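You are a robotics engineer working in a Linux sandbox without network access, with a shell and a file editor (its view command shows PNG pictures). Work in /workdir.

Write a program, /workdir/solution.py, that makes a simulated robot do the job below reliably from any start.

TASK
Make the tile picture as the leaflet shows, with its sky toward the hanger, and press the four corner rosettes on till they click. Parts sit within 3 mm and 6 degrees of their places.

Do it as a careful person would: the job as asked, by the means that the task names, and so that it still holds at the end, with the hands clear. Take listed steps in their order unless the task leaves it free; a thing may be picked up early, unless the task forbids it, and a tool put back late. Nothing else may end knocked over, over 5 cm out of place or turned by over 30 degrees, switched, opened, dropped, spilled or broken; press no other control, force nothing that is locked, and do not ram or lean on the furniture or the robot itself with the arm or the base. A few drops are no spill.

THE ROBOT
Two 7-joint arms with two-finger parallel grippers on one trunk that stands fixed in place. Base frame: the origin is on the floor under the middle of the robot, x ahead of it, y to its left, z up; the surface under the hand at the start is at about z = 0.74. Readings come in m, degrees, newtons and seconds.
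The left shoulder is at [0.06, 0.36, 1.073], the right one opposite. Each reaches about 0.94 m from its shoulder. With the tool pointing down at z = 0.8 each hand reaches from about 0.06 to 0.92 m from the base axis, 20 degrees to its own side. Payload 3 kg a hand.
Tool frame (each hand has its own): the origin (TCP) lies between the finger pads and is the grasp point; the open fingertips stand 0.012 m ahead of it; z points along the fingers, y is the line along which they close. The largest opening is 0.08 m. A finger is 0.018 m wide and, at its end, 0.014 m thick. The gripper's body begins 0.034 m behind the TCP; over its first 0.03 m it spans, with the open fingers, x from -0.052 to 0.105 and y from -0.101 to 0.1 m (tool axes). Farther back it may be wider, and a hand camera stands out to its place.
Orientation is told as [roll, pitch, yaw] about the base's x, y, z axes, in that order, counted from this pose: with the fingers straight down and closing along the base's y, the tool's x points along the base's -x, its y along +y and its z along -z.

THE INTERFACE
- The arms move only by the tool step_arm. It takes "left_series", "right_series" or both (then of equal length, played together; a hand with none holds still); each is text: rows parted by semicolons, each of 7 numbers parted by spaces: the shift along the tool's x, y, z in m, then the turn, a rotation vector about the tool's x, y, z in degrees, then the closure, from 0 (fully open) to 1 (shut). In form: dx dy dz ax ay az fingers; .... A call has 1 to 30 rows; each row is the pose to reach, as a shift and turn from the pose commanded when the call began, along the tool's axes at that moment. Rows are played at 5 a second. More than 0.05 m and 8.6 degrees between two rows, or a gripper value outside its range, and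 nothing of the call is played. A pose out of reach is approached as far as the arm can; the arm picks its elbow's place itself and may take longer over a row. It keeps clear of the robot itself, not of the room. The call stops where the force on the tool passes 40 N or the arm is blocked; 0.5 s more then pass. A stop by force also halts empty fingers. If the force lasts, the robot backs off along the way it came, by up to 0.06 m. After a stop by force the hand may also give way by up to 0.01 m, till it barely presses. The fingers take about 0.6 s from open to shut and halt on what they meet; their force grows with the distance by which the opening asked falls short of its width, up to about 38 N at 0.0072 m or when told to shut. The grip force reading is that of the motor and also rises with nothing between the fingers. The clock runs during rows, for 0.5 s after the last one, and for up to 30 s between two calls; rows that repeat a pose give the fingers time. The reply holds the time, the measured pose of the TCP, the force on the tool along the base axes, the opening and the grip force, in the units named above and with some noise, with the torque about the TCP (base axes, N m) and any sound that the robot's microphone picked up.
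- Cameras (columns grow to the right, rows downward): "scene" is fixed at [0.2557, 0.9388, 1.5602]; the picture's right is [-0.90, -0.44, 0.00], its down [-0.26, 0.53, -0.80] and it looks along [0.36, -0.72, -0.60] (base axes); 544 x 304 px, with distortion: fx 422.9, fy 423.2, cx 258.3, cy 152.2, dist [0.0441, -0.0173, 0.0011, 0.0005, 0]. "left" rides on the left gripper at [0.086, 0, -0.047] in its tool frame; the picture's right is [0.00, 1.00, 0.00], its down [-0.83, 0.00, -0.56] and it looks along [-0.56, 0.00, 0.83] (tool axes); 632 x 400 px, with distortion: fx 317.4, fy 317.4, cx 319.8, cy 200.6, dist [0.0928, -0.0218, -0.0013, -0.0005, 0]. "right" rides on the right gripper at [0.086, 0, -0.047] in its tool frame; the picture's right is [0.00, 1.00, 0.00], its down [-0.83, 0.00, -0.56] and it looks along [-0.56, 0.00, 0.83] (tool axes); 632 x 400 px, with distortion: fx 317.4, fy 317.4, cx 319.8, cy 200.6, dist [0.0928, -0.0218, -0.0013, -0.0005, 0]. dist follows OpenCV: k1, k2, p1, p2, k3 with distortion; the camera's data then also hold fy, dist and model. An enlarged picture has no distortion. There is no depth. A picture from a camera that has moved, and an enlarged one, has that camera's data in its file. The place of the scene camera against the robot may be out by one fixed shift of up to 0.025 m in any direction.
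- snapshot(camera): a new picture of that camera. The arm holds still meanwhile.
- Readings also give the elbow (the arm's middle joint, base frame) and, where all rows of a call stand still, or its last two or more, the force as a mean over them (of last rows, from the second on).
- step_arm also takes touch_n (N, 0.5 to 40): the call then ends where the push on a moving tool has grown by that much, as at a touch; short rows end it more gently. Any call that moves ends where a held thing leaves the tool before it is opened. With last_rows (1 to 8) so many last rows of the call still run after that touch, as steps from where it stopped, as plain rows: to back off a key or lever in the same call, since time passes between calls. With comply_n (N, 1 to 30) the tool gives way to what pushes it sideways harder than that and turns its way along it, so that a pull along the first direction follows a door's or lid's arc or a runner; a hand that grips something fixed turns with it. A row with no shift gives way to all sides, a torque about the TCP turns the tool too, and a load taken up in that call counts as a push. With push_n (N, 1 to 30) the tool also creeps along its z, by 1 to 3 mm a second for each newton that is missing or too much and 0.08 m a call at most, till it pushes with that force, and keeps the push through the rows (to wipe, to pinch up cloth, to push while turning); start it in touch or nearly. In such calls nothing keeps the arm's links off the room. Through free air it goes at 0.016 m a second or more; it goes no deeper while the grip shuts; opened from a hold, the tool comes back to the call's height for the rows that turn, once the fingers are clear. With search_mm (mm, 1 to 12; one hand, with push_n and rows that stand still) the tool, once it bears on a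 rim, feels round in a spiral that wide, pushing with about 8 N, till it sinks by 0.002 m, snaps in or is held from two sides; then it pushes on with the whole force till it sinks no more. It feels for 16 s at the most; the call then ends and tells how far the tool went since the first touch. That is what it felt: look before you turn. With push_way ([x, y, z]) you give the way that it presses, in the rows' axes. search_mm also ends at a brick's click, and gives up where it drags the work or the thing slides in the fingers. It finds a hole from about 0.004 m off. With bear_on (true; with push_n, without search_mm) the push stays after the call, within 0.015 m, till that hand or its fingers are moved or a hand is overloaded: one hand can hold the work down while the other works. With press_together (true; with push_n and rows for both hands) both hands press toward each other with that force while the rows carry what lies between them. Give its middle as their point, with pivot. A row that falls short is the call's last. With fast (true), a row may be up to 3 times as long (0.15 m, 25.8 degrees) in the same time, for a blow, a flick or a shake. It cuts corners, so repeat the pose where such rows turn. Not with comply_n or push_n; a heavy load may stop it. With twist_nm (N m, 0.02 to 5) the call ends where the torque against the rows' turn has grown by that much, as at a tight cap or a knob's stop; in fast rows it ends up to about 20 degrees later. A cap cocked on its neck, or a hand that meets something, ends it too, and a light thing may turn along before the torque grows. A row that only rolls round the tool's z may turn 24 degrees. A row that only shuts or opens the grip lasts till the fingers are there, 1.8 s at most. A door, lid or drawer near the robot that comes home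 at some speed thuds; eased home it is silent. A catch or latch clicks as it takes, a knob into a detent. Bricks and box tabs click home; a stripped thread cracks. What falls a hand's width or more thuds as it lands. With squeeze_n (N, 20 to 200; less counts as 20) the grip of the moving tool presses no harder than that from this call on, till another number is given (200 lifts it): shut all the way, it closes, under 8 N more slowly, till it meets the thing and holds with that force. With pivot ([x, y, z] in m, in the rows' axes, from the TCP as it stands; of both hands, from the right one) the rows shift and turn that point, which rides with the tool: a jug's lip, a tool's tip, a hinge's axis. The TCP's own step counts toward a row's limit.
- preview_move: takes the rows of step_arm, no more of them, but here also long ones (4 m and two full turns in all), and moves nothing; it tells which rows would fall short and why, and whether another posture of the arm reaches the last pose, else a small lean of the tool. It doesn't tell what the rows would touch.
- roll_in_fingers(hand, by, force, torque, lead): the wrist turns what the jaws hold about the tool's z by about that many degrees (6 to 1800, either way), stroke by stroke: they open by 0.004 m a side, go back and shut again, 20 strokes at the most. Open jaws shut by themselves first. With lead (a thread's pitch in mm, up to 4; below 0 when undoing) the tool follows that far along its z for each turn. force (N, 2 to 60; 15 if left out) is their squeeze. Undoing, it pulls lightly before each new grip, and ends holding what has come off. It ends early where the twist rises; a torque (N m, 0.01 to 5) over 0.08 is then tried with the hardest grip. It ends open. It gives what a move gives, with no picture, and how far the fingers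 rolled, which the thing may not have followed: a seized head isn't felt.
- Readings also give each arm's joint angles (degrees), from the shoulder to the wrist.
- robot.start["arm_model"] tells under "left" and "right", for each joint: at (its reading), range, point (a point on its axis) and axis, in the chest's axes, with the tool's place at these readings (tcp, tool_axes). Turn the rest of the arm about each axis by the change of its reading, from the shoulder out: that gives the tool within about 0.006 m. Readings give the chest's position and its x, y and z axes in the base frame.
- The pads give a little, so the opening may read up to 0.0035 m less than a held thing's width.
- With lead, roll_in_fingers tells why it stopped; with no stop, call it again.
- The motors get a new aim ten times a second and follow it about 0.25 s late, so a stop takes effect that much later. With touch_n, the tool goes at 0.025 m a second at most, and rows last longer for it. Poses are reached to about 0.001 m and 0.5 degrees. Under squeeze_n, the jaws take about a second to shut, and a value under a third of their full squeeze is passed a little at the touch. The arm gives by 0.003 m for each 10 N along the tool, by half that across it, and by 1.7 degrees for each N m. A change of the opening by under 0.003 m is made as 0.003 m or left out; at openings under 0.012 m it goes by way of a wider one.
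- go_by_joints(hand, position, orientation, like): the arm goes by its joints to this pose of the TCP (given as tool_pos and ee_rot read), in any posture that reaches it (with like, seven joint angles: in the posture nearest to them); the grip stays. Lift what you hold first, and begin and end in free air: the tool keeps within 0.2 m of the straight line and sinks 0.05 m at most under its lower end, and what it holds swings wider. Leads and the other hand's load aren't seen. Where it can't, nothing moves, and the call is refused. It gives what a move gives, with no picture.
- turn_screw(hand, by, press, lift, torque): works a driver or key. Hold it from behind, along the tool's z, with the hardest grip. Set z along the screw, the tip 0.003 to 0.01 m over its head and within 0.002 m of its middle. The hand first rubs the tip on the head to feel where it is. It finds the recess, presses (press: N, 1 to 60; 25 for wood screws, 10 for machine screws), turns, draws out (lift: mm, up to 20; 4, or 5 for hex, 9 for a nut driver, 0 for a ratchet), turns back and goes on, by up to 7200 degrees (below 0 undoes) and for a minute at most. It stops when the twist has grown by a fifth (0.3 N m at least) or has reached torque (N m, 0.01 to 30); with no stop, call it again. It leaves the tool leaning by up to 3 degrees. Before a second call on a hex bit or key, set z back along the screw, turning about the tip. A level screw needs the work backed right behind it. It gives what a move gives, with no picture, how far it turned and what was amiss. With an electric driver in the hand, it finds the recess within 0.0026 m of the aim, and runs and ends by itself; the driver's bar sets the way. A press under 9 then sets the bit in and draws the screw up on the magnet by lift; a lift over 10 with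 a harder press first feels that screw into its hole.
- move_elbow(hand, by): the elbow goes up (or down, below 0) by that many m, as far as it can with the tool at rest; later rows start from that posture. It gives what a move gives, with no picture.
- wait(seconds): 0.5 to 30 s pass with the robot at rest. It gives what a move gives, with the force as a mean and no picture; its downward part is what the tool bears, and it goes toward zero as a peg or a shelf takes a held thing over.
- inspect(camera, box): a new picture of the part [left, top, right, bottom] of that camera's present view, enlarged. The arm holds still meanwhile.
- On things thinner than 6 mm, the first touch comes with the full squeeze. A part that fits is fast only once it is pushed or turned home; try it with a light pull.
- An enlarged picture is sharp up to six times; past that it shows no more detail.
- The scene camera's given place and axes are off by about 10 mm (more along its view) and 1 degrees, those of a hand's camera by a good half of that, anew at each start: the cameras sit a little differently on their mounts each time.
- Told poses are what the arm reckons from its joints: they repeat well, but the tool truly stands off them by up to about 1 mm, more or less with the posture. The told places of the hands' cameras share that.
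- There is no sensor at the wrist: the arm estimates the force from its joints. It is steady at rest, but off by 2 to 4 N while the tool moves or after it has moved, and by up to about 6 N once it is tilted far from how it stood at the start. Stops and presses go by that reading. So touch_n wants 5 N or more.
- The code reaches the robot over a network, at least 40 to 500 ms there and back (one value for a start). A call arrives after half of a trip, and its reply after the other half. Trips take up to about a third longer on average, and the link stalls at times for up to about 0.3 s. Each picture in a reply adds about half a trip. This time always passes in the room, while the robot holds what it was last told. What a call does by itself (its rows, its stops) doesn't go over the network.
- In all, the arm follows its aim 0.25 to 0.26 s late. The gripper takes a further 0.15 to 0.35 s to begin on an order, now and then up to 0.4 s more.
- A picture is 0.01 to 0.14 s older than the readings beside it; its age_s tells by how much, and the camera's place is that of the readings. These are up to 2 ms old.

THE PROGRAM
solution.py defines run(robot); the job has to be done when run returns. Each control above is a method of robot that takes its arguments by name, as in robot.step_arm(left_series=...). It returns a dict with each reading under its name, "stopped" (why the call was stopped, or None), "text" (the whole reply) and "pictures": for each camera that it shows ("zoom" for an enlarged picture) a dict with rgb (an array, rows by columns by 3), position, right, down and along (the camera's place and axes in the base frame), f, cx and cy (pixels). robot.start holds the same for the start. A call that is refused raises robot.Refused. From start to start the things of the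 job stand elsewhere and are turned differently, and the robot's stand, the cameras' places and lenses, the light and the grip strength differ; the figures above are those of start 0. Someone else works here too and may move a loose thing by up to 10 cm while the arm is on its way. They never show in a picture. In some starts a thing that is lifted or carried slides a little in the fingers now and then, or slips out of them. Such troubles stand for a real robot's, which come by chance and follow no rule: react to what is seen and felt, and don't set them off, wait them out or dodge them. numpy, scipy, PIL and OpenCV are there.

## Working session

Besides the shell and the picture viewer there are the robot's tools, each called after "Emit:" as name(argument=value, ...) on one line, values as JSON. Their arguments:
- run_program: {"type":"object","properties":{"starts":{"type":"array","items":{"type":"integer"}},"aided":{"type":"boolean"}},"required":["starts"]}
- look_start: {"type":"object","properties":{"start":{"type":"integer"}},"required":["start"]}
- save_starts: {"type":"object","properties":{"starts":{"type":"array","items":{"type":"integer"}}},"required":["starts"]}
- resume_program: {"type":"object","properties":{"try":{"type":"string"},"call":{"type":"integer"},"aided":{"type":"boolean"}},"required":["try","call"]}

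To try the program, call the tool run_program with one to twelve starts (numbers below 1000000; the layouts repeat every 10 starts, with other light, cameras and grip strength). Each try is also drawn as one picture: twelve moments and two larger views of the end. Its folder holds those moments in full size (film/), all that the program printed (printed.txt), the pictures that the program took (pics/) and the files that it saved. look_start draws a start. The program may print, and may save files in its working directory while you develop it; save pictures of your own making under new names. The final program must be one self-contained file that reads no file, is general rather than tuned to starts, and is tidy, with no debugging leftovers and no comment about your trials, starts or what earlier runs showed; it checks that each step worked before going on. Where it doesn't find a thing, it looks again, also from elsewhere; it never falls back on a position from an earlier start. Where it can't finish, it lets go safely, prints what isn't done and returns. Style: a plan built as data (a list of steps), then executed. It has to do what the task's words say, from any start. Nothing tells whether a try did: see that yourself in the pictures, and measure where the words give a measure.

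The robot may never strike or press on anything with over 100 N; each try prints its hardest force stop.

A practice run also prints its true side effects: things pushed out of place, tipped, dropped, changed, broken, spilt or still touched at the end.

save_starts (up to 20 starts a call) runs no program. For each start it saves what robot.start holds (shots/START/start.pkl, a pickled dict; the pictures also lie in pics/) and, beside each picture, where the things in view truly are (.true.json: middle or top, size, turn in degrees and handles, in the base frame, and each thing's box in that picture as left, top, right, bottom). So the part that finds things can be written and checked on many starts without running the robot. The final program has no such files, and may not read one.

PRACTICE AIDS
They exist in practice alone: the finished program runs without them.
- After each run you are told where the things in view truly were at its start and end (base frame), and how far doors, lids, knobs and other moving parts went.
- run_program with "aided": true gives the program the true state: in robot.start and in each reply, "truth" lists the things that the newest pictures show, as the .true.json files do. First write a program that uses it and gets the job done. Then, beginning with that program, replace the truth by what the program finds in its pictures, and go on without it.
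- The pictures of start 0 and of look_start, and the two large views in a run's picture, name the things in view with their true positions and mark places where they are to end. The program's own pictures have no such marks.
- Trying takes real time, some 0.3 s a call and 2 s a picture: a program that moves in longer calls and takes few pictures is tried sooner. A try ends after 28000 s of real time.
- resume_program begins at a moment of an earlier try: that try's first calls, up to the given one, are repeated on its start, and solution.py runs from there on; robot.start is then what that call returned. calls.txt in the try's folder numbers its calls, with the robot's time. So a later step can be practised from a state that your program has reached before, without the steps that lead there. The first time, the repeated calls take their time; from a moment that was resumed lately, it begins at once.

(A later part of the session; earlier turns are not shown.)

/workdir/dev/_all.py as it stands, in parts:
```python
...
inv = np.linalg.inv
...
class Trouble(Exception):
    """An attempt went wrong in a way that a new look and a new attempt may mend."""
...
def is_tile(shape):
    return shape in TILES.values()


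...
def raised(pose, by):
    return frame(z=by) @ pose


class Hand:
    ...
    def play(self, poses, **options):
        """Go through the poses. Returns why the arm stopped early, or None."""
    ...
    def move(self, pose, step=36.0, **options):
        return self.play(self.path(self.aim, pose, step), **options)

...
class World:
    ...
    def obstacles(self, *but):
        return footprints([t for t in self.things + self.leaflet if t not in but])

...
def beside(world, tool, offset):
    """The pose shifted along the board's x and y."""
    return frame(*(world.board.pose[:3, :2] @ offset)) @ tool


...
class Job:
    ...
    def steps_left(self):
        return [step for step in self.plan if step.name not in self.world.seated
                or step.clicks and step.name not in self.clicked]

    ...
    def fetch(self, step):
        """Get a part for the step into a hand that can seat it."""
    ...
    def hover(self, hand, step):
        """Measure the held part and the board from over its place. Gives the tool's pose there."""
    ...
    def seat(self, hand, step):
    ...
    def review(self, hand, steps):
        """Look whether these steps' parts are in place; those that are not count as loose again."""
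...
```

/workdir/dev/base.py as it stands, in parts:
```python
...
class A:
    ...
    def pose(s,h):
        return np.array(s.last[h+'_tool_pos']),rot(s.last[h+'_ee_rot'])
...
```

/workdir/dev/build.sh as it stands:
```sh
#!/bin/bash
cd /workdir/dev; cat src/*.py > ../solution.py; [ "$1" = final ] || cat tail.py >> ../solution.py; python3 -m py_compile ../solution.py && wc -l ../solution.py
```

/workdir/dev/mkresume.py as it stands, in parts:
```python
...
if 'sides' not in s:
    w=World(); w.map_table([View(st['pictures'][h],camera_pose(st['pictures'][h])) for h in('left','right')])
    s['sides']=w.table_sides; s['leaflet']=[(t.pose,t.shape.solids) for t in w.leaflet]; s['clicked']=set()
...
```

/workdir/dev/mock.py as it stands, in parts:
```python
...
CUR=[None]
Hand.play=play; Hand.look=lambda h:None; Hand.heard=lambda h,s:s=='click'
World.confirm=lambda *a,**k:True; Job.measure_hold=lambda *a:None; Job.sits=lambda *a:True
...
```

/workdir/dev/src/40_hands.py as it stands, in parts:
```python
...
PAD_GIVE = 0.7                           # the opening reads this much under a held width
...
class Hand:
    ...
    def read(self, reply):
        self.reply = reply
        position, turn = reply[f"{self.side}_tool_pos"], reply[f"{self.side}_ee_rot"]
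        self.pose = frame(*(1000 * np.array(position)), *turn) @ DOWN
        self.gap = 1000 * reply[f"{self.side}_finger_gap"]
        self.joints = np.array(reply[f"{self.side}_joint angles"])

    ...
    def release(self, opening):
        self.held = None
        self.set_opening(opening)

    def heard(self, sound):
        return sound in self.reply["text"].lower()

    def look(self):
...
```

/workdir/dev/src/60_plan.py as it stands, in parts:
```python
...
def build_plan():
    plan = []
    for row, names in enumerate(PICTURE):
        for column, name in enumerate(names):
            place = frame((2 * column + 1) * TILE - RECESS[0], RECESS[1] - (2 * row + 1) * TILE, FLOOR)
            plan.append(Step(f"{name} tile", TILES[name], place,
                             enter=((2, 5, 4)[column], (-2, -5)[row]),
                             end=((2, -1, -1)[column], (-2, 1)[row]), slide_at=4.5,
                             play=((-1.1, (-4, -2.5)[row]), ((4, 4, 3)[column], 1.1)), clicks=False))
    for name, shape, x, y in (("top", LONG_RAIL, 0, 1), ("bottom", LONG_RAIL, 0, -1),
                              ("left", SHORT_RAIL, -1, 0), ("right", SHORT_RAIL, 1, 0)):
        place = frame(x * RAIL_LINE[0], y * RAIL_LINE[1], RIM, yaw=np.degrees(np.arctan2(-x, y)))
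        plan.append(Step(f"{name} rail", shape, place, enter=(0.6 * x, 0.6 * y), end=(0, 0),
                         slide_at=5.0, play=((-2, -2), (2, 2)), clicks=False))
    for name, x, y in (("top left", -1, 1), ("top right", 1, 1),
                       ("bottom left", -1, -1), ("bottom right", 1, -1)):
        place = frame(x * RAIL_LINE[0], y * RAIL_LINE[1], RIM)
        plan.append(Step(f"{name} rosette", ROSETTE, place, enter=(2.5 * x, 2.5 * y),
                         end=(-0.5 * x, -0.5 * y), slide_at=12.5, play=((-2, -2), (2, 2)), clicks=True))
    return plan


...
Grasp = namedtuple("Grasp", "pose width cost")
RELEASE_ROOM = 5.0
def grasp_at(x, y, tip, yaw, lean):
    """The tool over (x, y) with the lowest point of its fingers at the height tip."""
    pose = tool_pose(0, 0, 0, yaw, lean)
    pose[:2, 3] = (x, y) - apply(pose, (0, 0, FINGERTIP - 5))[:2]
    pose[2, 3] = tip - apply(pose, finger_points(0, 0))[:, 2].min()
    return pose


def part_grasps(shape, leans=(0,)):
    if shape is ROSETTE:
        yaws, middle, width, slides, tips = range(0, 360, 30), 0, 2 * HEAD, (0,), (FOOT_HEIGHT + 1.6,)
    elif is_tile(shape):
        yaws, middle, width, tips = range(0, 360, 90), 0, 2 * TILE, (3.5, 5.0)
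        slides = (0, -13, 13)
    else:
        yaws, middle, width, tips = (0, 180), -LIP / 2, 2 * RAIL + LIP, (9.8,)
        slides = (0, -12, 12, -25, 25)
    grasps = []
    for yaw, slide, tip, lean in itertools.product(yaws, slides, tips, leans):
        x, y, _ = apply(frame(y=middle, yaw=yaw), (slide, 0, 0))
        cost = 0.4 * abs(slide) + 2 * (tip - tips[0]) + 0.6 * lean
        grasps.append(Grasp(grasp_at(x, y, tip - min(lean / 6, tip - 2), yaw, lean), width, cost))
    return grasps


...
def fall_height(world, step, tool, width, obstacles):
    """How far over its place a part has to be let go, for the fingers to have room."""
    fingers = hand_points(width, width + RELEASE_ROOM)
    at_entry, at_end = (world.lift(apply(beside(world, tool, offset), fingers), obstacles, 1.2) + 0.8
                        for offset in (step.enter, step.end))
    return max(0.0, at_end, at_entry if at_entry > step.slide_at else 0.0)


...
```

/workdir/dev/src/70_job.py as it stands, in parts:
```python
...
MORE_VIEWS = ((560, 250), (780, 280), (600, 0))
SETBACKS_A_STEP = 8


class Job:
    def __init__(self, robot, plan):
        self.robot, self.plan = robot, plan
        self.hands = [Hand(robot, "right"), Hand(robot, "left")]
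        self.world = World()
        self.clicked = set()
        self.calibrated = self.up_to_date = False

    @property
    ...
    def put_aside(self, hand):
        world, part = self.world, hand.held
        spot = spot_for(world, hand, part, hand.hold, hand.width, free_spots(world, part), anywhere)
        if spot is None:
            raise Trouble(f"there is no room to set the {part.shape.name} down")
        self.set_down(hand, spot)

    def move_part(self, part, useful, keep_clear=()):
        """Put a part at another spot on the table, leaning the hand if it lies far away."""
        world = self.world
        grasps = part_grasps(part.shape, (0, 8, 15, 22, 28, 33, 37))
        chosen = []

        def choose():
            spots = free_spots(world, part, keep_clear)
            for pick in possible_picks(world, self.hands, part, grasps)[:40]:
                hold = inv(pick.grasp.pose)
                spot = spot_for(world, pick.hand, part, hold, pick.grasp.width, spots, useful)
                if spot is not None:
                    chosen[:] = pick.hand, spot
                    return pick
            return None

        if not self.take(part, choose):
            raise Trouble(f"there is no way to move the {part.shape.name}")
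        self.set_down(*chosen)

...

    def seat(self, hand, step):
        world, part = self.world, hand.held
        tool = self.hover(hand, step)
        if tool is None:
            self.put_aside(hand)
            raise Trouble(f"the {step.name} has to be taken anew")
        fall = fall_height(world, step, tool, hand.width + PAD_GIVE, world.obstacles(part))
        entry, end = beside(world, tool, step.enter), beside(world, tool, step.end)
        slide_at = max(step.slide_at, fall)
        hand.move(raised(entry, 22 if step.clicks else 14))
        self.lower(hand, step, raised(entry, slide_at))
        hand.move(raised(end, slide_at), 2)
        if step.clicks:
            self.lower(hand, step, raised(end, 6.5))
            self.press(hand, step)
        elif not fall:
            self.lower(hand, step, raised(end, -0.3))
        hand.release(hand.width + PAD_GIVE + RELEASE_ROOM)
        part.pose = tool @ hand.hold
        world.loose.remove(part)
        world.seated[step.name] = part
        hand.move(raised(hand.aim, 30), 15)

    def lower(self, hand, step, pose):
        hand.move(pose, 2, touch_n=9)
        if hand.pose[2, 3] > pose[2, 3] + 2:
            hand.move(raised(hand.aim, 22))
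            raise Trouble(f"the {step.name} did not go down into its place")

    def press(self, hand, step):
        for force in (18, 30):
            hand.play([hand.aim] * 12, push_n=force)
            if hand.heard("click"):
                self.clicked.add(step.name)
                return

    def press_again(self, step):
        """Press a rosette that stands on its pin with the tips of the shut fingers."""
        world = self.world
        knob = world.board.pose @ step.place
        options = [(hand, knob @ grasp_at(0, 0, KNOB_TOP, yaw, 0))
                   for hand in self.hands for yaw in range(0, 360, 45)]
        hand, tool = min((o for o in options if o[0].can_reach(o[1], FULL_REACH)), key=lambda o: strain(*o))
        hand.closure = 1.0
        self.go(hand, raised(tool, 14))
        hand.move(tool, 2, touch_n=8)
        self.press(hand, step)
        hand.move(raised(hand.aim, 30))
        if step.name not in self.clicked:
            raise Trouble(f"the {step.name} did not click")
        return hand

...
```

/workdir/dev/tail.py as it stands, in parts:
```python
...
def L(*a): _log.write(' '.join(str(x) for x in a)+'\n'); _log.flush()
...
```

Emit:
resume_program(try="010_start2", call=227, aided=true)

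```text
start 2: the program crashed; ended at 499 s after 0 calls; force stops 0; side effects: rail right is still touched; picture: runs/011_start2/film.png
truly, at the start (base frame, m): backing board middle [0.812, -0.152, 0.751], turned -90.0 degrees; sun tile middle [0.667, -0.432, 0.745], turned 132.0 degrees; palm tile middle [0.844, 0.161, 0.745], turned -98.0 degrees; cloud tile middle [0.696, 0.237, 0.745], turned 91.0 degrees; boat tile middle [0.626, 0.02, 0.745], turned -162.0 degrees; trunk tile middle [0.683, -0.06, 0.745], turned -168.0 degrees; hut tile middle [0.835, 0.043, 0.745], turned -88.0 degrees; long frame rail middle [0.59, -0.289, 0.749], turned 120.0 degrees; long frame rail middle [0.764, -0.495, 0.749], turned -98.0 degrees; short frame rail middle [0.581, -0.453, 0.749], turned 103.0 degrees; short frame rail middle [0.715, -0.626, 0.749], turned 154.0 degrees; corner rosette middle [0.76, 0.009, 0.756], turned -1.0 degrees; corner rosette middle [0.741, 0.165, 0.756], turned 159.0 degrees; corner rosette middle [0.631, 0.102, 0.756], turned 173.0 degrees; corner rosette middle [0.629, 0.208, 0.756], turned 133.0 degrees
truly, at the end (base frame, m): backing board middle [0.759, -0.204, 0.751], turned -78.0 degrees; sun tile middle [0.762, -0.154, 0.756], turned -78.0 degrees; palm tile middle [0.772, -0.2, 0.756], turned -78.0 degrees; cloud tile middle [0.783, -0.248, 0.756], turned -78.0 degrees; boat tile middle [0.715, -0.164, 0.756], turned -78.0 degrees; trunk tile middle [0.725, -0.211, 0.756], turned -78.0 degrees; hut tile middle [0.735, -0.258, 0.756], turned -78.0 degrees; long frame rail middle [0.693, -0.219, 0.762], turned 102.0 degrees; long frame rail middle [0.805, -0.195, 0.762], turned -77.0 degrees; short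 frame rail middle [0.731, -0.127, 0.762], turned 12.0 degrees; short frame rail middle [0.765, -0.286, 0.789], turned -168.0 degrees; corner rosette middle [0.76, 0.009, 0.756], turned -1.0 degrees; corner rosette middle [0.741, 0.165, 0.756], turned 159.0 degrees; corner rosette middle [0.631, 0.102, 0.756], turned 173.0 degrees; corner rosette middle [0.629, 0.208, 0.756], turned 133.0 degrees; leaflet middle [1.056, -0.13, 0.873], turned -86.0 degrees
lution.py", line 1736, in run
    Job(robot, build_plan()).execute()
    ~~~^^^^^^^^^^^^^^^^^^^^^
  File "solution.py", line 1818, in _i
    def _i(s,*a): _init(s,*a); _S['job']=s
                  ~~~~~^^^^^^
  File "solution.py", line 1315, in __init__
    self.hands = [Hand(robot, "right"), Hand(robot, "left")]
                                        ~~~~^^^^^^^^^^^^^^^
  File "solution.py", line 713, in __init__
    self.told_mount = inv(self.pose) @ camera_pose(robot.start["pictures"][side])
                                                   ~~~~~~~~~~~~~~~~~~~~~~~^^^^^^
KeyError: 'left'

Traceback (most recent call last):
  File "solution.py", line 1825, in run
    print('real %.0f s, cpu %.0f s'%(_tm.time()-t0,_tm.process_time()),'left:',[s.name for s in _S['job'].steps_left])
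                                                                                                ~~^^^^^^^
KeyError: 'job'
```

```bash
cd /workdir/dev; export OMP_NUM_THREADS=1 OPENBLAS_NUM_THREADS=1; sed -i "s/w=World(); w.map_table/w=state(run,n)[1]; w.map_table/" mkresume.py; python3 mkresume.py 10_2 227 t_cap.py
```

```text
1825 ../solution.py
```

Emit:
resume_program(try="010_start2", call=227, aided=true)

```text
start 2: the program ran to its end; ended at 811 s after 161 calls; force stops 0; side effects: none; picture: runs/012_start2/film.png
truly, at the start (base frame, m): backing board middle [0.812, -0.152, 0.751], turned -90.0 degrees; sun tile middle [0.667, -0.432, 0.745], turned 132.0 degrees; palm tile middle [0.844, 0.161, 0.745], turned -98.0 degrees; cloud tile middle [0.696, 0.237, 0.745], turned 91.0 degrees; boat tile middle [0.626, 0.02, 0.745], turned -162.0 degrees; trunk tile middle [0.683, -0.06, 0.745], turned -168.0 degrees; hut tile middle [0.835, 0.043, 0.745], turned -88.0 degrees; long frame rail middle [0.59, -0.289, 0.749], turned 120.0 degrees; long frame rail middle [0.764, -0.495, 0.749], turned -98.0 degrees; short frame rail middle [0.581, -0.453, 0.749], turned 103.0 degrees; short frame rail middle [0.715, -0.626, 0.749], turned 154.0 degrees; corner rosette middle [0.76, 0.009, 0.756], turned -1.0 degrees; corner rosette middle [0.741, 0.165, 0.756], turned 159.0 degrees; corner rosette middle [0.631, 0.102, 0.756], turned 173.0 degrees; corner rosette middle [0.629, 0.208, 0.756], turned 133.0 degrees
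truly, at the end (base frame, m): backing board middle [0.754, -0.205, 0.751], turned -77.0 degrees; sun tile middle [0.756, -0.154, 0.756], turned -77.0 degrees; palm tile middle [0.766, -0.201, 0.756], turned -77.0 degrees; cloud tile middle [0.777, -0.248, 0.756], turned -77.0 degrees; boat tile middle [0.709, -0.165, 0.756], turned -77.0 degrees; trunk tile middle [0.72, -0.212, 0.756], turned -77.0 degrees; hut tile middle [0.73, -0.259, 0.756], turned -77.0 degrees; long frame rail middle [0.688, -0.221, 0.762], turned 103.0 degrees; long frame rail middle [0.799, -0.194, 0.762], turned -77.0 degrees; short frame rail middle [0.725, -0.128, 0.762], turned 13.0 degrees; short frame rail middle [0.762, -0.287, 0.762], turned -166.0 degrees; corner rosette middle [0.819, -0.275, 0.769], turned -76.0 degrees; corner rosette middle [0.666, -0.14, 0.77], turned 102.0 degrees; corner rosette middle [0.781, -0.113, 0.769], turned -166.0 degrees; corner rosette middle [0.704, -0.302, 0.769], turned -77.0 degrees; leaflet middle [1.056, -0.13, 0.873], turned -86.0 degrees
```

```bash
cd /workdir/runs/012_start2; grep -E "PROBE|OPTS|sits|heard|TROUBLE|push_n|touch_n': 32|Trace|Error|felt|went" log.txt | cut -c1-420
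```

```text
PROBE right rail (0, 0) got [-0.9, 0.2, 15.3] F [-0.1, -1.1, -2.3] True
PROBE right rail (0.6, 0) got [-0.6, 0.8, 9.8] F [1.6, -0.5, 0.0] True
PROBE right rail (1.4, 0) got [0.4, 1.6, 10.4] F [0.3, 0.7, -1.8] True
PROBE right rail (2.2, 0) got [-0.6, 1.5, 9.7] F [0.4, 0.4, -1.4] True
PROBE right rail (3, 0) got [0.1, 3.5, 10.4] F [0.2, -1.0, -1.4] True
PROBE right rail (-0.8, 0) got [-0.7, -0.7, 4.9] F [3.9, -0.3, 0.8] False
PROBE right rail (0.6, 0.8) got [-0.6, 0.3, 8.6] F [0.7, -0.8, -0.9] True
PROBE right rail (0.6, 1.6) got [-1.3, 0.6, 9.1] F [-0.1, -0.7, -0.2] True
PROBE right rail (0.6, -0.8) got [0.4, 0.4, 4.7] F [1.1, 0.6, -0.6] False
PROBE right rail (0.6, -1.6) got [0.7, 0.9, 5.0] F [2.2, 1.8, -0.2] False
< sits ('right rail', True, 0.79, [-0.08, 0.26, 0.0], 0.0, 0.0) 0.0s
PROBE top left rosette (0, 0) got [-0.4, 1.2, 16.6] F [0.8, 0.1, 0.5] True
PROBE top left rosette (-1, 0) got [-0.4, 1.4, 15.2] F [0.5, -1.1, 0.9] True
PROBE top left rosette (-2, 0) got [-0.7, 0.3, 15.2] F [2.1, -1.0, -0.9] True
PROBE top left rosette (-3, 0) got [-3.3, 0.2, 14.7] F [3.2, 0.3, -1.9] True
PROBE top left rosette (0, 1) got [-2.0, 0.2, 15.0] F [1.9, 1.9, -0.8] True
PROBE top left rosette (0, 2) got [0.9, 1.9, 15.5] F [-1.2, 0.9, -0.3] True
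PROBE top left rosette (0, 3) got [0.1, 3.1, 15.0] F [-1.3, 0.0, -1.1] True
PROBE top left rosette (1, -1) got [0.5, -0.2, 15.1] F [4.1, 1.1, 0.7] True
   #307 625.4 r 12 {'push_n': 30, 'search_mm': 4} [784.8, -114.9, 784.6] [0.5, -9.3, 74.0] F [-2.5, -1.1, -1.7] gap 27.5 J [4, 60, 19, 70, -11, 46, -53] ['the right tool went since the first touch: [0.0002, -0.0017, -0.0092]', 'heard: snap', 'stopped in row 12 (right hand): it sank and bears again, or is held from two sides; the commanded pose is now the measured one']
the right tool went since the first touch: [0.0002, -0.0017, -0.0092]
heard: snap
< sits ('top left rosette', True, 0.91, [0.62, 0.13, 0.0], 0.5, 0.0) 0.0s
   #323 656.5 r 15 {'push_n': 30, 'comply_n': 3} [821.0, -276.8, 783.1] [0.2, 0.3, -16.9] F [1.0, -1.8, 30.1] gap 27.5 J [6, 62, 0, 63, 1, 54, 22] ['heard: snap']
OPTS {'push_n': 30, 'comply_n': 3} ['chest position: [-0.0008, 0.0001, 1.0731]', 'chest axes: [[1.0, 0.0, 0.0008], [0.0, 1.0, -0.0002], [-0.0008, 0.0002, 1.0]]', 'heard: snap'] None
< sits ('top right rosette', True, 0.98, [-0.88, -0.04, -0.0], -1.8, 0.0) 0.0s
   #353 736.7 r 15 {'push_n': 30, 'search_mm': 3} [665.4, -137.4, 784.8] [0.3, 0.2, 130.1] F [-2.9, -7.5, 6.9] gap 27.5 J [-1, 43, 22, 102, -25, 38, -93] ['the right tool went since the first touch: [-0.0046, 0.0017, -0.0015]']
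OPTS {'push_n': 30, 'search_mm': 3} ['the right tool went since the first touch: [-0.0046, 0.0017, -0.0015]', 'chest position: [-0.0002, -0.0003, 1.0731]', 'chest axes: [[1.0, 0.0, 0.0003], [0.0, 1.0, 0.0001], [-0.0003, -0.0001, 1.0]]'] None
< sits ('bottom left rosette', True, 0.89, [-1.08, 0.43, 0.0], -1.1, 0.0) 0.0s
   #384 804.0 r 16 {'touch_n': 32} [704.2, -300.9, 784.0] [0.0, 0.3, -78.1] F [-8.6, -4.0, 16.0] gap 27.5 J [16, 42, -12, 103, 14, 36, 74] ['heard: snap']
OPTS {'touch_n': 32} ['chest position: [-0.0005, 0.0, 1.0731]', 'chest axes: [[1.0, 0.0, 0.0006], [0.0, 1.0, -0.0002], [-0.0006, 0.0002, 1.0]]', 'heard: snap'] None
< sits ('bottom right rosette', True, 0.93, [-1.05, 0.22, -0.0], 0.1, 0.0) 0.0s
```

```bash
cd /workdir/runs/012_start2; grep -v TRUTH log.txt | sed -n 1,60p | sed 's/J \[[^]]*\]//' | cut -c1-260
```

```text
   #228 500.2 r 4  [765.2, -286.8, 801.2] [0.1, 0.2, 12.3] F [-0.1, 0.4, -1.8] gap 22.4  
   #229 snapshot {'camera': 'right'}
< measure_hold ([-0.33, 0.16, 0.65, -0.04, -0.01, 0.03], 0.83) 0.1s
< confirm board True [0.89, 0.55] [748.4, -206.7, 740.0, -0.2, -0.1, -77.9]
   #230 502.3 r 3  [765.9, -286.6, 791.1] [0.1, 0.1, 12.3] F [-0.8, -1.4, 8.1] gap 22.4  
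   #231 503.8 r 10 {'touch_n': 5} [766.1, -286.8, 790.1] [0.1, 0.2, 12.3] F [-0.1, -1.1, -2.3] gap 22.4  ["stopped in row 4 (right hand): the force on the tool changed by as much as was asked; the commanded pose now lies on the row's line, as far along as the 
PROBE right rail (0, 0) got [-0.9, 0.2, 15.3] F [-0.1, -1.1, -2.3] True
   #232 505.1 r 3  [765.3, -286.5, 788.7] [0.1, 0.4, 12.3] F [-0.8, -0.8, 2.3] gap 22.4  
   #233 506.4 r 3  [765.3, -287.4, 785.4] [-0.1, 0.4, 11.8] F [-0.4, 0.1, 0.7] gap 22.4  
   #234 508.3 r 7 {'touch_n': 5} [765.9, -287.4, 784.6] [-0.1, 0.1, 11.9] F [1.6, -0.5, 0.0] gap 22.4  ["stopped in row 6 (right hand): the force on the tool changed by as much as was asked; the commanded pose now lies on the row's line, as far along as the to
PROBE right rail (0.6, 0) got [-0.6, 0.8, 9.8] F [1.6, -0.5, 0.0] True
   #235 509.6 r 3  [765.4, -287.6, 785.1] [-0.2, 0.1, 11.8] F [2.7, -1.6, 0.0] gap 22.4  
   #236 511.0 r 3  [764.4, -288.4, 785.5] [-0.1, 0.2, 12.4] F [0.0, 0.0, -1.5] gap 22.4  
   #237 512.7 r 7 {'touch_n': 5} [765.0, -288.4, 785.2] [-0.1, 0.1, 12.3] F [0.3, 0.7, -1.8] gap 22.4  ["stopped in row 5 (right hand): the force on the tool changed by as much as was asked; the commanded pose now lies on the row's line, as far along as the to
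PROBE right rail (1.4, 0) got [0.4, 1.6, 10.4] F [0.3, 0.7, -1.8] True
   #238 514.0 r 3  [765.1, -288.4, 785.2] [-0.1, 0.2, 12.3] F [0.1, 0.6, -1.5] gap 22.4  
   #239 515.3 r 3  [765.1, -288.4, 785.2] [-0.1, 0.2, 12.3] F [0.1, 0.6, -1.7] gap 22.4  
   #240 517.1 r 7 {'touch_n': 5} [766.0, -288.1, 784.5] [-0.1, 0.2, 12.4] F [0.4, 0.4, -1.4] gap 22.4  ["stopped in row 5 (right hand): the force on the tool changed by as much as was asked; the commanded pose now lies on the row's line, as far along as the to
PROBE right rail (2.2, 0) got [-0.6, 1.5, 9.7] F [0.4, 0.4, -1.4] True
   #241 518.4 r 3  [765.7, -289.7, 785.7] [-0.2, 0.2, 12.3] F [0.6, 0.6, -3.3] gap 22.4  
   #242 519.7 r 3  [765.7, -289.6, 785.5] [-0.2, 0.2, 11.8] F [0.1, -1.4, -2.3] gap 22.4  
   #243 521.5 r 7 {'touch_n': 5} [765.6, -290.2, 785.2] [-0.2, -0.2, 11.8] F [0.2, -1.0, -1.4] gap 22.4  ["stopped in row 5 (right hand): the force on the tool changed by as much as was asked; the commanded pose now lies on the row's line, as far along as the 
PROBE right rail (3, 0) got [0.1, 3.5, 10.4] F [0.2, -1.0, -1.4] True
   #244 522.8 r 3  [765.8, -290.2, 785.4] [0.0, 0.3, 11.8] F [-0.3, -0.1, -2.1] gap 22.4  
   #245 524.1 r 3  [764.5, -286.3, 785.4] [0.0, 0.3, 12.2] F [0.9, -1.9, -1.0] gap 22.4  
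   #246 526.1 r 7 {'touch_n': 5} [765.6, -286.0, 779.7] [-0.1, 0.1, 12.2] F [3.9, -0.3, 0.8] gap 22.4  
PROBE right rail (-0.8, 0) got [-0.7, -0.7, 4.9] F [3.9, -0.3, 0.8] False
   #247 527.4 r 3  [764.1, -286.4, 784.5] [0.0, 0.3, 12.2] F [-0.8, -1.0, -2.8] gap 22.4  
   #248 528.8 r 3  [766.1, -286.2, 785.7] [0.0, 0.3, 12.3] F [-2.8, -0.2, -2.0] gap 22.4  
   #249 530.7 r 7 {'touch_n': 5} [765.8, -287.0, 783.4] [0.0, 0.3, 12.2] F [0.7, -0.8, -0.9] gap 22.4  ["stopped in row 6 (right hand): the force on the tool changed by as much as was asked; the commanded pose now lies on the row's line, as far along as the to
PROBE right rail (0.6, 0.8) got [-0.6, 0.3, 8.6] F [0.7, -0.8, -0.9] True
   #250 532.0 r 3  [766.0, -287.0, 785.4] [0.0, 0.3, 12.2] F [1.3, -1.2, -2.2] gap 22.4  
   #251 533.3 r 3  [766.5, -287.0, 785.4] [0.0, 0.3, 12.3] F [-1.9, -1.9, -1.5] gap 22.4  
   #252 535.0 r 7 {'touch_n': 5} [766.6, -287.1, 783.9] [0.0, 0.3, 12.3] F [-0.1, -0.7, -0.2] gap 22.4  ["stopped in row 5 (right hand): the force on the tool changed by as much as was asked; the commanded pose now lies on the row's line, as far along as the t
PROBE right rail (0.6, 1.6) got [-1.3, 0.6, 9.1] F [-0.1, -0.7, -0.2] True
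   #253 536.3 r 3  [766.6, -286.4, 785.5] [0.0, 0.3, 12.2] F [1.2, -0.4, -2.1] gap 22.4  
   #254 537.7 r 3  [764.7, -286.8, 785.5] [-0.4, 0.2, 11.8] F [-0.2, -0.5, -3.1] gap 22.4  
   #255 539.8 r 7 {'touch_n': 5} [764.8, -287.1, 779.5] [-0.4, 0.2, 11.8] F [1.1, 0.6, -0.6] gap 22.4  
PROBE right rail (0.6, -0.8) got [0.4, 0.4, 4.7] F [1.1, 0.6, -0.6] False
   #256 541.1 r 3  [764.6, -287.7, 785.8] [-0.4, 0.2, 11.8] F [0.3, 0.4, -1.9] gap 22.4  
   #257 542.5 r 3  [763.5, -287.6, 785.7] [-0.4, 0.2, 12.3] F [1.2, 1.4, -2.7] gap 22.4  
   #258 544.6 r 7 {'touch_n': 5} [764.6, -287.7, 779.8] [-0.3, 0.1, 12.4] F [2.2, 1.8, -0.2] gap 22.4  
PROBE right rail (0.6, -1.6) got [0.7, 0.9, 5.0] F [2.2, 1.8, -0.2] False
   #259 545.9 r 3  [764.1, -287.3, 785.1] [-0.4, 0.2, 12.3] F [0.5, -0.2, -3.7] gap 22.4  
> seat right
   #260 548.6 r 10  [765.1, -287.0, 801.7] [-0.4, 0.2, 12.3] F [0.4, 0.1, -2.2] gap 22.4  
   #261 snapshot {'camera': 'right'}
< measure_hold ([-1.42, 0.17, 0.39, -0.12, 7.25, 0.33], 0.81) 0.1s
< confirm board True [0.81, 0.54] [747.0, -207.2, 740.0, -0.1, -0.2, -78.8]
   #262 551.2 r 4  [761.4, -287.8, 802.1] [-0.3, -6.8, 11.3] F [0.4, -0.6, -1.9] gap 22.4  
   #263 snapshot {'camera': 'right'}
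< measure_hold ([-1.47, 0.16, 0.46, -0.21, 7.25, 0.31], 0.79) 0.1s
< confirm board True [0.81, 0.53] [747.4, -206.9, 740.0, -0.1, -0.2, -78.8]
   #264 553.5 r 3  [761.9, -287.9, 787.9] [-0.4, -7.3, 11.4] F [0.1, -0.3, 0.0] gap 22.4  
   #265 555.5 r 7 {'touch_n': 9} [762.2, -287.8, 779.2] [-0.4, -7.2, 11.4] F [-0.9, -0.4, -0.3] gap 22.4  
   #266 556.8 r 3  [762.3, -287.8, 779.2] [-0.4, -7.2, 11.4] F [-1.2, -0.3, -1.0] gap 22.4  
   #267 558.5 r 3  [762.2, -287.3, 779.2] [-0.4, -7.2, 11.4] F [0.2, -1.1, -0.3] gap 28.6  
   #268 560.0 r 4  [761.7, -287.4, 809.6] [-0.4, -7.3, 11.4] F [-0.2, -0.8, -3.3] gap 28.6  
   #269 562.1 r 7  [759.4, -204.0, 896.6] [0.0, 12.0, 11.7] F [0.1, 0.3, -3.2] gap 28.6  
   #270 snapshot {'camera': 'right'}
```

```bash
cd /workdir/dev; export OMP_NUM_THREADS=1 OPENBLAS_NUM_THREADS=1
cat > t_cap.py <<'E'
def probe(j,h,step,enter,top,bottom,offs):
    w=j.world; tool=None
    for o in offs:
        if tool is None:
            tool=j.hover(h,step); e=beside(w,tool,enter); h.move(raised(e,22)); h.move(raised(e,top))
        at=beside(w,tool,o); rel=lambda:(inv(w.board.pose)@h.pose@h.hold)[:3,3]-step.place[:3,3]
        h.move(raised(at,top)); r0=rel(); st=h.move(raised(at,bottom),1.5,touch_n=6); r1=rel(); f1=h.reply['right_wrist_force']
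        L('PROBE',step.name,o,'from',r0.round(1).tolist(),'got',r1.round(1).tolist(),'F',f1,bool(st))
        if st:
            h.play([h.aim]*4,push_n=7,comply_n=2); L('PROBE     comply',rel().round(1).tolist(),h.reply['right_wrist_force']); tool=None
        h.move(raised(h.aim,top-rel()[2]))
        if st: h.move(raised(beside(w,h.aim,enter),10))
def test(j):
    w=j.world; h=j.holder; step=j.steps_left[0]
    probe(j,h,step,(2,0),10.5,4.5,[(0.4,0),(0.4,-1),(0.4,1),(1.2,0),(-0.6,0),(0.4,-2),(0.4,2),(2.2,0),(0.4,0)])
    j.seat(h,step); j.review(h,[step])
    step=j.steps_left[0]; j.fetch(step); h=j.holder
    probe(j,h,step,(-2.5,2.5),12.5,6,[(0,0),(0.5,-0.5),(-1,0),(0,1),(-2,0),(0,2),(-3,0),(0,3)])
E
python3 mkresume.py 10_2 227 t_cap.py
```

```text
1825 ../solution.py
```

Emit:
resume_program(try="010_start2", call=227)

```text
start 2: the program ran to its end; ended at 651 s after 100 calls; force stops 0; side effects: rosette is still touched; picture: runs/013_start2/film.png
truly, at the start (base frame, m): backing board middle [0.812, -0.152, 0.751], turned -90.0 degrees; sun tile middle [0.667, -0.432, 0.745], turned 132.0 degrees; palm tile middle [0.844, 0.161, 0.745], turned -98.0 degrees; cloud tile middle [0.696, 0.237, 0.745], turned 91.0 degrees; boat tile middle [0.626, 0.02, 0.745], turned -162.0 degrees; trunk tile middle [0.683, -0.06, 0.745], turned -168.0 degrees; hut tile middle [0.835, 0.043, 0.745], turned -88.0 degrees; long frame rail middle [0.59, -0.289, 0.749], turned 120.0 degrees; long frame rail middle [0.764, -0.495, 0.749], turned -98.0 degrees; short frame rail middle [0.581, -0.453, 0.749], turned 103.0 degrees; short frame rail middle [0.715, -0.626, 0.749], turned 154.0 degrees; corner rosette middle [0.76, 0.009, 0.756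], turned -1.0 degrees; corner rosette middle [0.741, 0.165, 0.756], turned 159.0 degrees; corner rosette middle [0.631, 0.102, 0.756], turned 173.0 degrees; corner rosette middle [0.629, 0.208, 0.756], turned 133.0 degrees
truly, at the end (base frame, m): backing board middle [0.759, -0.205, 0.751], turned -78.0 degrees; sun tile middle [0.762, -0.154, 0.756], turned -78.0 degrees; palm tile middle [0.772, -0.201, 0.756], turned -78.0 degrees; cloud tile middle [0.782, -0.248, 0.756], turned -78.0 degrees; boat tile middle [0.715, -0.164, 0.756], turned -78.0 degrees; trunk tile middle [0.725, -0.211, 0.756], turned -78.0 degrees; hut tile middle [0.735, -0.258, 0.756], turned -78.0 degrees; long frame rail middle [0.692, -0.219, 0.762], turned 102.0 degrees; long frame rail middle [0.804, -0.195, 0.762], turned -77.0 degrees; short frame rail middle [0.73, -0.127, 0.762], turned 12.0 degrees; short frame rail middle [0.765, -0.287, 0.762], turned -169.0 degrees; corner rosette middle [0.76, 0.009, 0.756], turned -1.0 degrees; corner rosette middle [0.741, 0.165, 0.756], turned 159.0 degrees; corner rosette middle [0.792, -0.111, 0.787], turned -167.0 degrees; corner rosette middle [0.629, 0.208, 0.756], turned 133.0 degrees; leaflet middle [1.056, -0.13, 0.873], turned -86.0 degrees
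```

```bash
cd /workdir/runs/013_start2; grep -E "PROBE|OPTS|sits|heard|TROUBLE|measure|confirm|Trace|Error|felt|went" log.txt | cut -c1-220
```

```text
< measure_hold ([-0.31, 0.16, 0.62, -0.04, -0.01, 0.05], 0.83) 0.1s
< confirm board True [0.89, 0.55] [748.4, -206.7, 740.0, -0.2, -0.1, -77.9]
PROBE right rail (0.4, 0) from [-0.1, -0.2, 10.7] got [-0.2, -0.0, 4.6] F [-1.2, -0.4, -0.2] False
PROBE right rail (0.4, -1) from [0.6, -0.6, 10.1] got [0.3, -0.4, 6.6] F [0.7, -0.3, 1.2] False
PROBE right rail (0.4, 1) from [1.2, 1.0, 10.4] got [0.1, 1.3, 6.6] F [-2.7, -1.0, 2.0] False
PROBE right rail (1.2, 0) from [1.1, -0.4, 10.5] got [0.6, -0.1, 4.6] F [0.8, 1.8, 0.7] False
PROBE right rail (-0.6, 0) from [-0.4, -0.2, 11.1] got [-0.7, -0.1, 4.5] F [0.3, -0.1, -0.6] False
PROBE right rail (0.4, -2) from [0.1, -1.4, 10.2] got [0.4, -1.0, 6.7] F [1.9, 0.1, 2.0] False
PROBE right rail (0.4, 2) from [0.5, 1.7, 11.1] got [0.3, 1.7, 7.2] F [-0.7, -0.5, -0.4] True
PROBE     comply [-0.0, 0.3, 2.5] [0.4, -0.6, -1.1]
< measure_hold ([-0.3, 0.17, 0.65, -0.08, -0.03, 0.12], 0.83) 0.1s
< confirm board True [0.89, 0.55] [748.5, -206.8, 740.1, -0.2, -0.1, -77.9]
PROBE right rail (2.2, 0) from [1.7, -0.1, 10.4] got [2.4, 0.2, 7.3] F [-1.1, -0.2, 2.0] False
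PROBE right rail (0.4, 0) from [0.1, 0.3, 9.1] got [0.2, 0.4, 3.1] F [-0.2, -0.2, 0.3] False
< measure_hold ([-0.34, 0.15, 0.72, -0.14, -0.04, 0.12], 0.82) 0.1s
< confirm board True [0.89, 0.54] [748.4, -206.8, 740.0, -0.2, -0.1, -77.9]
< confirm board True [0.86, 0.7] [748.0, -207.1, 740.0, 0.0, 0.1, -77.8]
< sits ('right rail', True, 0.79, [-0.43, 0.05, -0.0], -0.1, 0.0) 0.1s
< confirm rosette True [0.8, 0.76] [630.9, 101.8, 740.1, -0.0, -0.2, 82.1]
< measure_hold ([-1.13, 0.17, 0.69, 0.01, -0.02, 0.49], 0.8) 0.1s
< confirm board True [0.76, 0.0] [748.1, -206.9, 740.5, 0.1, 0.0, -77.8]
PROBE top left rosette (0, 0) from [-0.2, -0.5, 12.8] got [0.0, 0.1, 6.1] F [1.3, -1.7, -1.1] False
PROBE top left rosette (0.5, -0.5) from [0.6, -1.0, 12.4] got [0.2, -0.9, 5.2] F [0.0, 0.1, -1.4] False
PROBE top left rosette (-1, 0) from [-1.0, 0.1, 11.9] got [-1.0, 0.1, 6.5] F [0.3, 0.0, -0.4] False
PROBE top left rosette (0, 1) from [0.4, 0.5, 12.4] got [-0.0, 1.0, 8.2] F [-0.7, -1.2, -0.3] True
PROBE     comply [-0.1, -0.2, 3.8] [0.6, 0.0, -0.7]
< measure_hold ([-0.88, 0.27, 0.57, 0.0, -0.01, 1.08], 0.83) 0.1s
< confirm board True [0.73, 0.0] [748.2, -207.1, 740.3, -0.0, 0.0, -77.8]
PROBE top left rosette (-2, 0) from [-1.5, 0.2, 13.1] got [-1.7, 0.4, 5.5] F [-0.3, -2.6, -1.1] False
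PROBE top left rosette (0, 2) from [-0.4, 1.9, 12.6] got [-0.0, 1.7, 9.0] F [-1.1, -0.3, 0.6] True
PROBE     comply [-0.0, 1.6, 9.0] [-3.8, -1.5, 7.3]
< measure_hold ([-0.68, 0.25, 0.7, -0.04, -0.01, 1.16], 0.85) 0.1s
< confirm board True [0.73, 0.0] [747.8, -207.0, 740.1, 0.0, 0.0, -77.8]
PROBE top left rosette (-3, 0) from [-2.2, 0.5, 12.4] got [-2.9, 0.3, 9.3] F [-0.9, -0.1, -1.4] True
PROBE     comply [-3.6, 0.9, 9.2] [-0.1, -0.1, 6.0]
< measure_hold ([-1.11, 0.3, 0.64, -0.01, 2.2, 1.58], 0.84) 0.1s
< confirm board True [0.73, 0.0] [747.9, -207.1, 740.2, 0.0, 0.0, -77.8]
PROBE top left rosette (0, 3) from [0.0, 3.0, 12.0] got [-0.1, 3.2, 9.5] F [-0.5, -0.4, 0.2] True
PROBE     comply [-0.1, 3.6, 9.4] [-2.7, -1.4, 6.8]
```

```bash
cd /workdir/dev; export OMP_NUM_THREADS=1 OPENBLAS_NUM_THREADS=1
python3 - <<'E'
def sub(f,a,b):
    s=open(f).read(); assert s.count(a)==1,(f,a,s.count(a)); open(f,'w').write(s.replace(a,b))
P,J,H='src/60_plan.py','src/70_job.py','src/40_hands.py'
sub(P,"""enter=(0.6 * x, 0.6 * y), end=(0, 0),
                         slide_at=5.0,""","""enter=(2 * x, 2 * y), end=(0.3 * x, 0.3 * y),
                         slide_at=10.5,""")
sub(P,"end=(-0.5 * x, -0.5 * y)","end=(-0.7 * x, -0.7 * y)")
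sub(P,"""        cost = 0.4 * abs(slide) + 2 * (tip - tips[0]) + 0.6 * lean
        grasps.append(Grasp(grasp_at(x, y, tip - min(lean / 6, tip - 2), yaw, lean), width, cost))""",
"""        cost = 0.4 * abs(slide) + 2 * (tip - tips[0]) + 0.6 * abs(lean)
        grasps.append(Grasp(grasp_at(x, y, max(tip - abs(lean) / 6, 2), yaw, lean), width, cost))""")
sub(J,"part_grasps(part.shape, (0, 8, 15, 22, 28, 33, 37))","part_grasps(part.shape, (0, 8, 15, 22, 28, 33, 37, -8, -15, -21, -26))")
sub(H,"""    def heard(self, sound):
        return sound in self.reply["text"].lower()
""","""    def push_down(self, force, rows):
        \"\"\"Push straight down, giving way to the sides. True if something clicked home.\"\"\"
        self.play([self.aim] * rows, push_n=force, comply_n=2 + force / 30,
                  push_way=(-self.aim[2, :3]).tolist())
        return self.heard("snap") or self.heard("click")

    def heard(self, sound):
        return sound in self.reply["text"].lower()
""")
s=open(J).read()
a=s.index("    def seat(self, hand, step):"); b=s.index("    def press_again(self, step):")
s=s[:a]+'''    def seat(self, hand, step):
        world, part = self.world, hand.held
        for _ in range(4):
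            tool = self.hover(hand, step)
            if tool is None:
                self.put_aside(hand)
                raise Trouble(f"the {step.name} has to be taken anew")
            if self.lower(hand, step, beside(world, tool, next(self.aims[step.name]))):
                break
            hand.move(raised(hand.aim, tool[2, 3] + 27 - hand.aim[2, 3]))
        else:
            raise Trouble(f"the {step.name} did not go down into its place")
        if step.clicks and hand.push_down(CLICK_FORCE, 14):
            self.clicked.add(step.name)
        hand.release(hand.width + PAD_GIVE + RELEASE_ROOM)
        part.pose = tool @ hand.hold
        world.loose.remove(part)
        world.seated[step.name] = part
        hand.move(raised(hand.aim, 30), 15)

    def lower(self, hand, step, tool):
        """Take the held part down to where it can be let go or pressed on. False if it is blocked."""
        world = self.world
        fall = fall_height(world, step, tool, hand.width + PAD_GIVE, world.obstacles(hand.held))
        entry, end = beside(world, tool, step.enter), beside(world, tool, step.end)
        slide_at = max(step.slide_at, fall)

        def down_to(height):
            return hand.pose[2, 3] < tool[2, 3] + height + 2

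        hand.move(raised(entry, 14 if is_tile(step.shape) else 22))
        hand.move(raised(entry, slide_at), 2, touch_n=9)
        if not down_to(slide_at):
            return False
        hand.move(raised(end, slide_at), 2)
        if not is_tile(step.shape):
            if hand.push_down(8, 9):
                self.clicked.add(step.name)
            return down_to(2 if step.clicks else 0.5)
        if not fall:
            hand.move(raised(end, -0.3), 2, touch_n=9)
        return fall > 0 or down_to(-0.3)

'''+s[b:]
s=s.replace("""        self.press(hand, step)
        hand.move(raised(hand.aim, 30))""","""        if hand.push_down(CLICK_FORCE, 14):
            self.clicked.add(step.name)
        hand.move(raised(hand.aim, 30))""")
s=s.replace("SETBACKS_A_STEP = 8\n","""SETBACKS_A_STEP = 8
CLICK_FORCE = 30.0
AIMS = [0.65 * k ** 0.5 * np.array([np.cos(2.4 * k), np.sin(2.4 * k)]) for k in range(9)]  # a spiral
""")
s=s.replace("        self.clicked = set()\n","        self.clicked = set()\n        self.aims = {step.name: itertools.cycle(AIMS) for step in plan}\n")
open(J,'w').write(s)
s=open('mock.py').read()
s=s.replace("Hand.heard=lambda h,s:s=='click'","Hand.heard=lambda h,s:s=='click'; Job.lower=lambda *a:True")
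open('mock.py','w').write(s)
E
./build.sh; (timeout 500 python3 mock.py "[1,3,5,7,9]" > o0.txt 2>&1 &) ; timeout 500 python3 mock.py "[0,2,4,6,8]" > o1.txt 2>&1; sleep 12; cat o0.txt o1.txt | sort
```

```text
1842 ../solution.py
0 OK 13s board 30mm 18 board:r sun:l/L15 sun:r palm:l cloud:l boat:l boat:r trunk:l hut:l long:r long:r short:r short:r roset:r roset:l roset:r/L15 roset:r roset:l
1 OK 14s board 42mm 20 board:r sun:l/L26 sun:l palm:r cloud:l cloud:r boat:l trunk:l hut:r long:r long:r short:r short:r/L21 short:r roset:l roset:l/L21 roset:r roset:l roset:l roset:r
2 OK 14s board 92mm 20 board:r sun:r palm:l/L8 palm:r cloud:l cloud:r boat:r trunk:r hut:l/L21 hut:r long:r long:r short:r short:r roset:r roset:r roset:l roset:r roset:l roset:r
3 OK 16s board 30mm 21 board:r sun:l/L8 sun:r palm:l/L15 palm:r cloud:l cloud:r boat:r trunk:l trunk:r hut:r long:r long:r short:r short:r roset:r roset:l roset:r roset:l roset:l roset:r
4 OK 13s board 20mm 20 board:r sun:l/L8 sun:r palm:r cloud:l cloud:r boat:r trunk:r hut:l hut:r long:r long:r short:r short:r roset:r roset:l roset:r/L28 roset:r roset:l/L33 roset:r
5 OK 12s board 64mm 19 board:r sun:l/L33 sun:r palm:l cloud:l boat:l boat:r trunk:l hut:l long:r long:r short:r short:r roset:r roset:l roset:l roset:r roset:l/L21 roset:l
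6 OK 17s board 118mm 22 long:r board:r sun:l sun:r palm:l palm:r cloud:l/L21 cloud:r boat:l boat:r trunk:r hut:r long:r long:r short:r short:r roset:r roset:l roset:r roset:l roset:l/L15 roset:l
7 OK 20s board 118mm 23 long:r board:r sun:r palm:l palm:r cloud:l cloud:r boat:r trunk:l trunk:r hut:l hut:r long:r long:r long:r short:r short:r roset:l roset:l roset:l roset:r roset:l/L21 roset:r
8 OK 14s board 20mm 19 board:r sun:l palm:l/L15 palm:l cloud:l boat:l trunk:l hut:l long:r long:r short:r short:r short:l roset:l roset:l roset:l/L33 roset:l roset:l/L28 roset:l
9 OK 17s board 41mm 19 short:r/o10 board:l sun:l palm:l palm:r cloud:r cloud:r boat:l trunk:l hut:r long:r long:r short:r short:r roset:l roset:r roset:l roset:l/L8 roset:r
```

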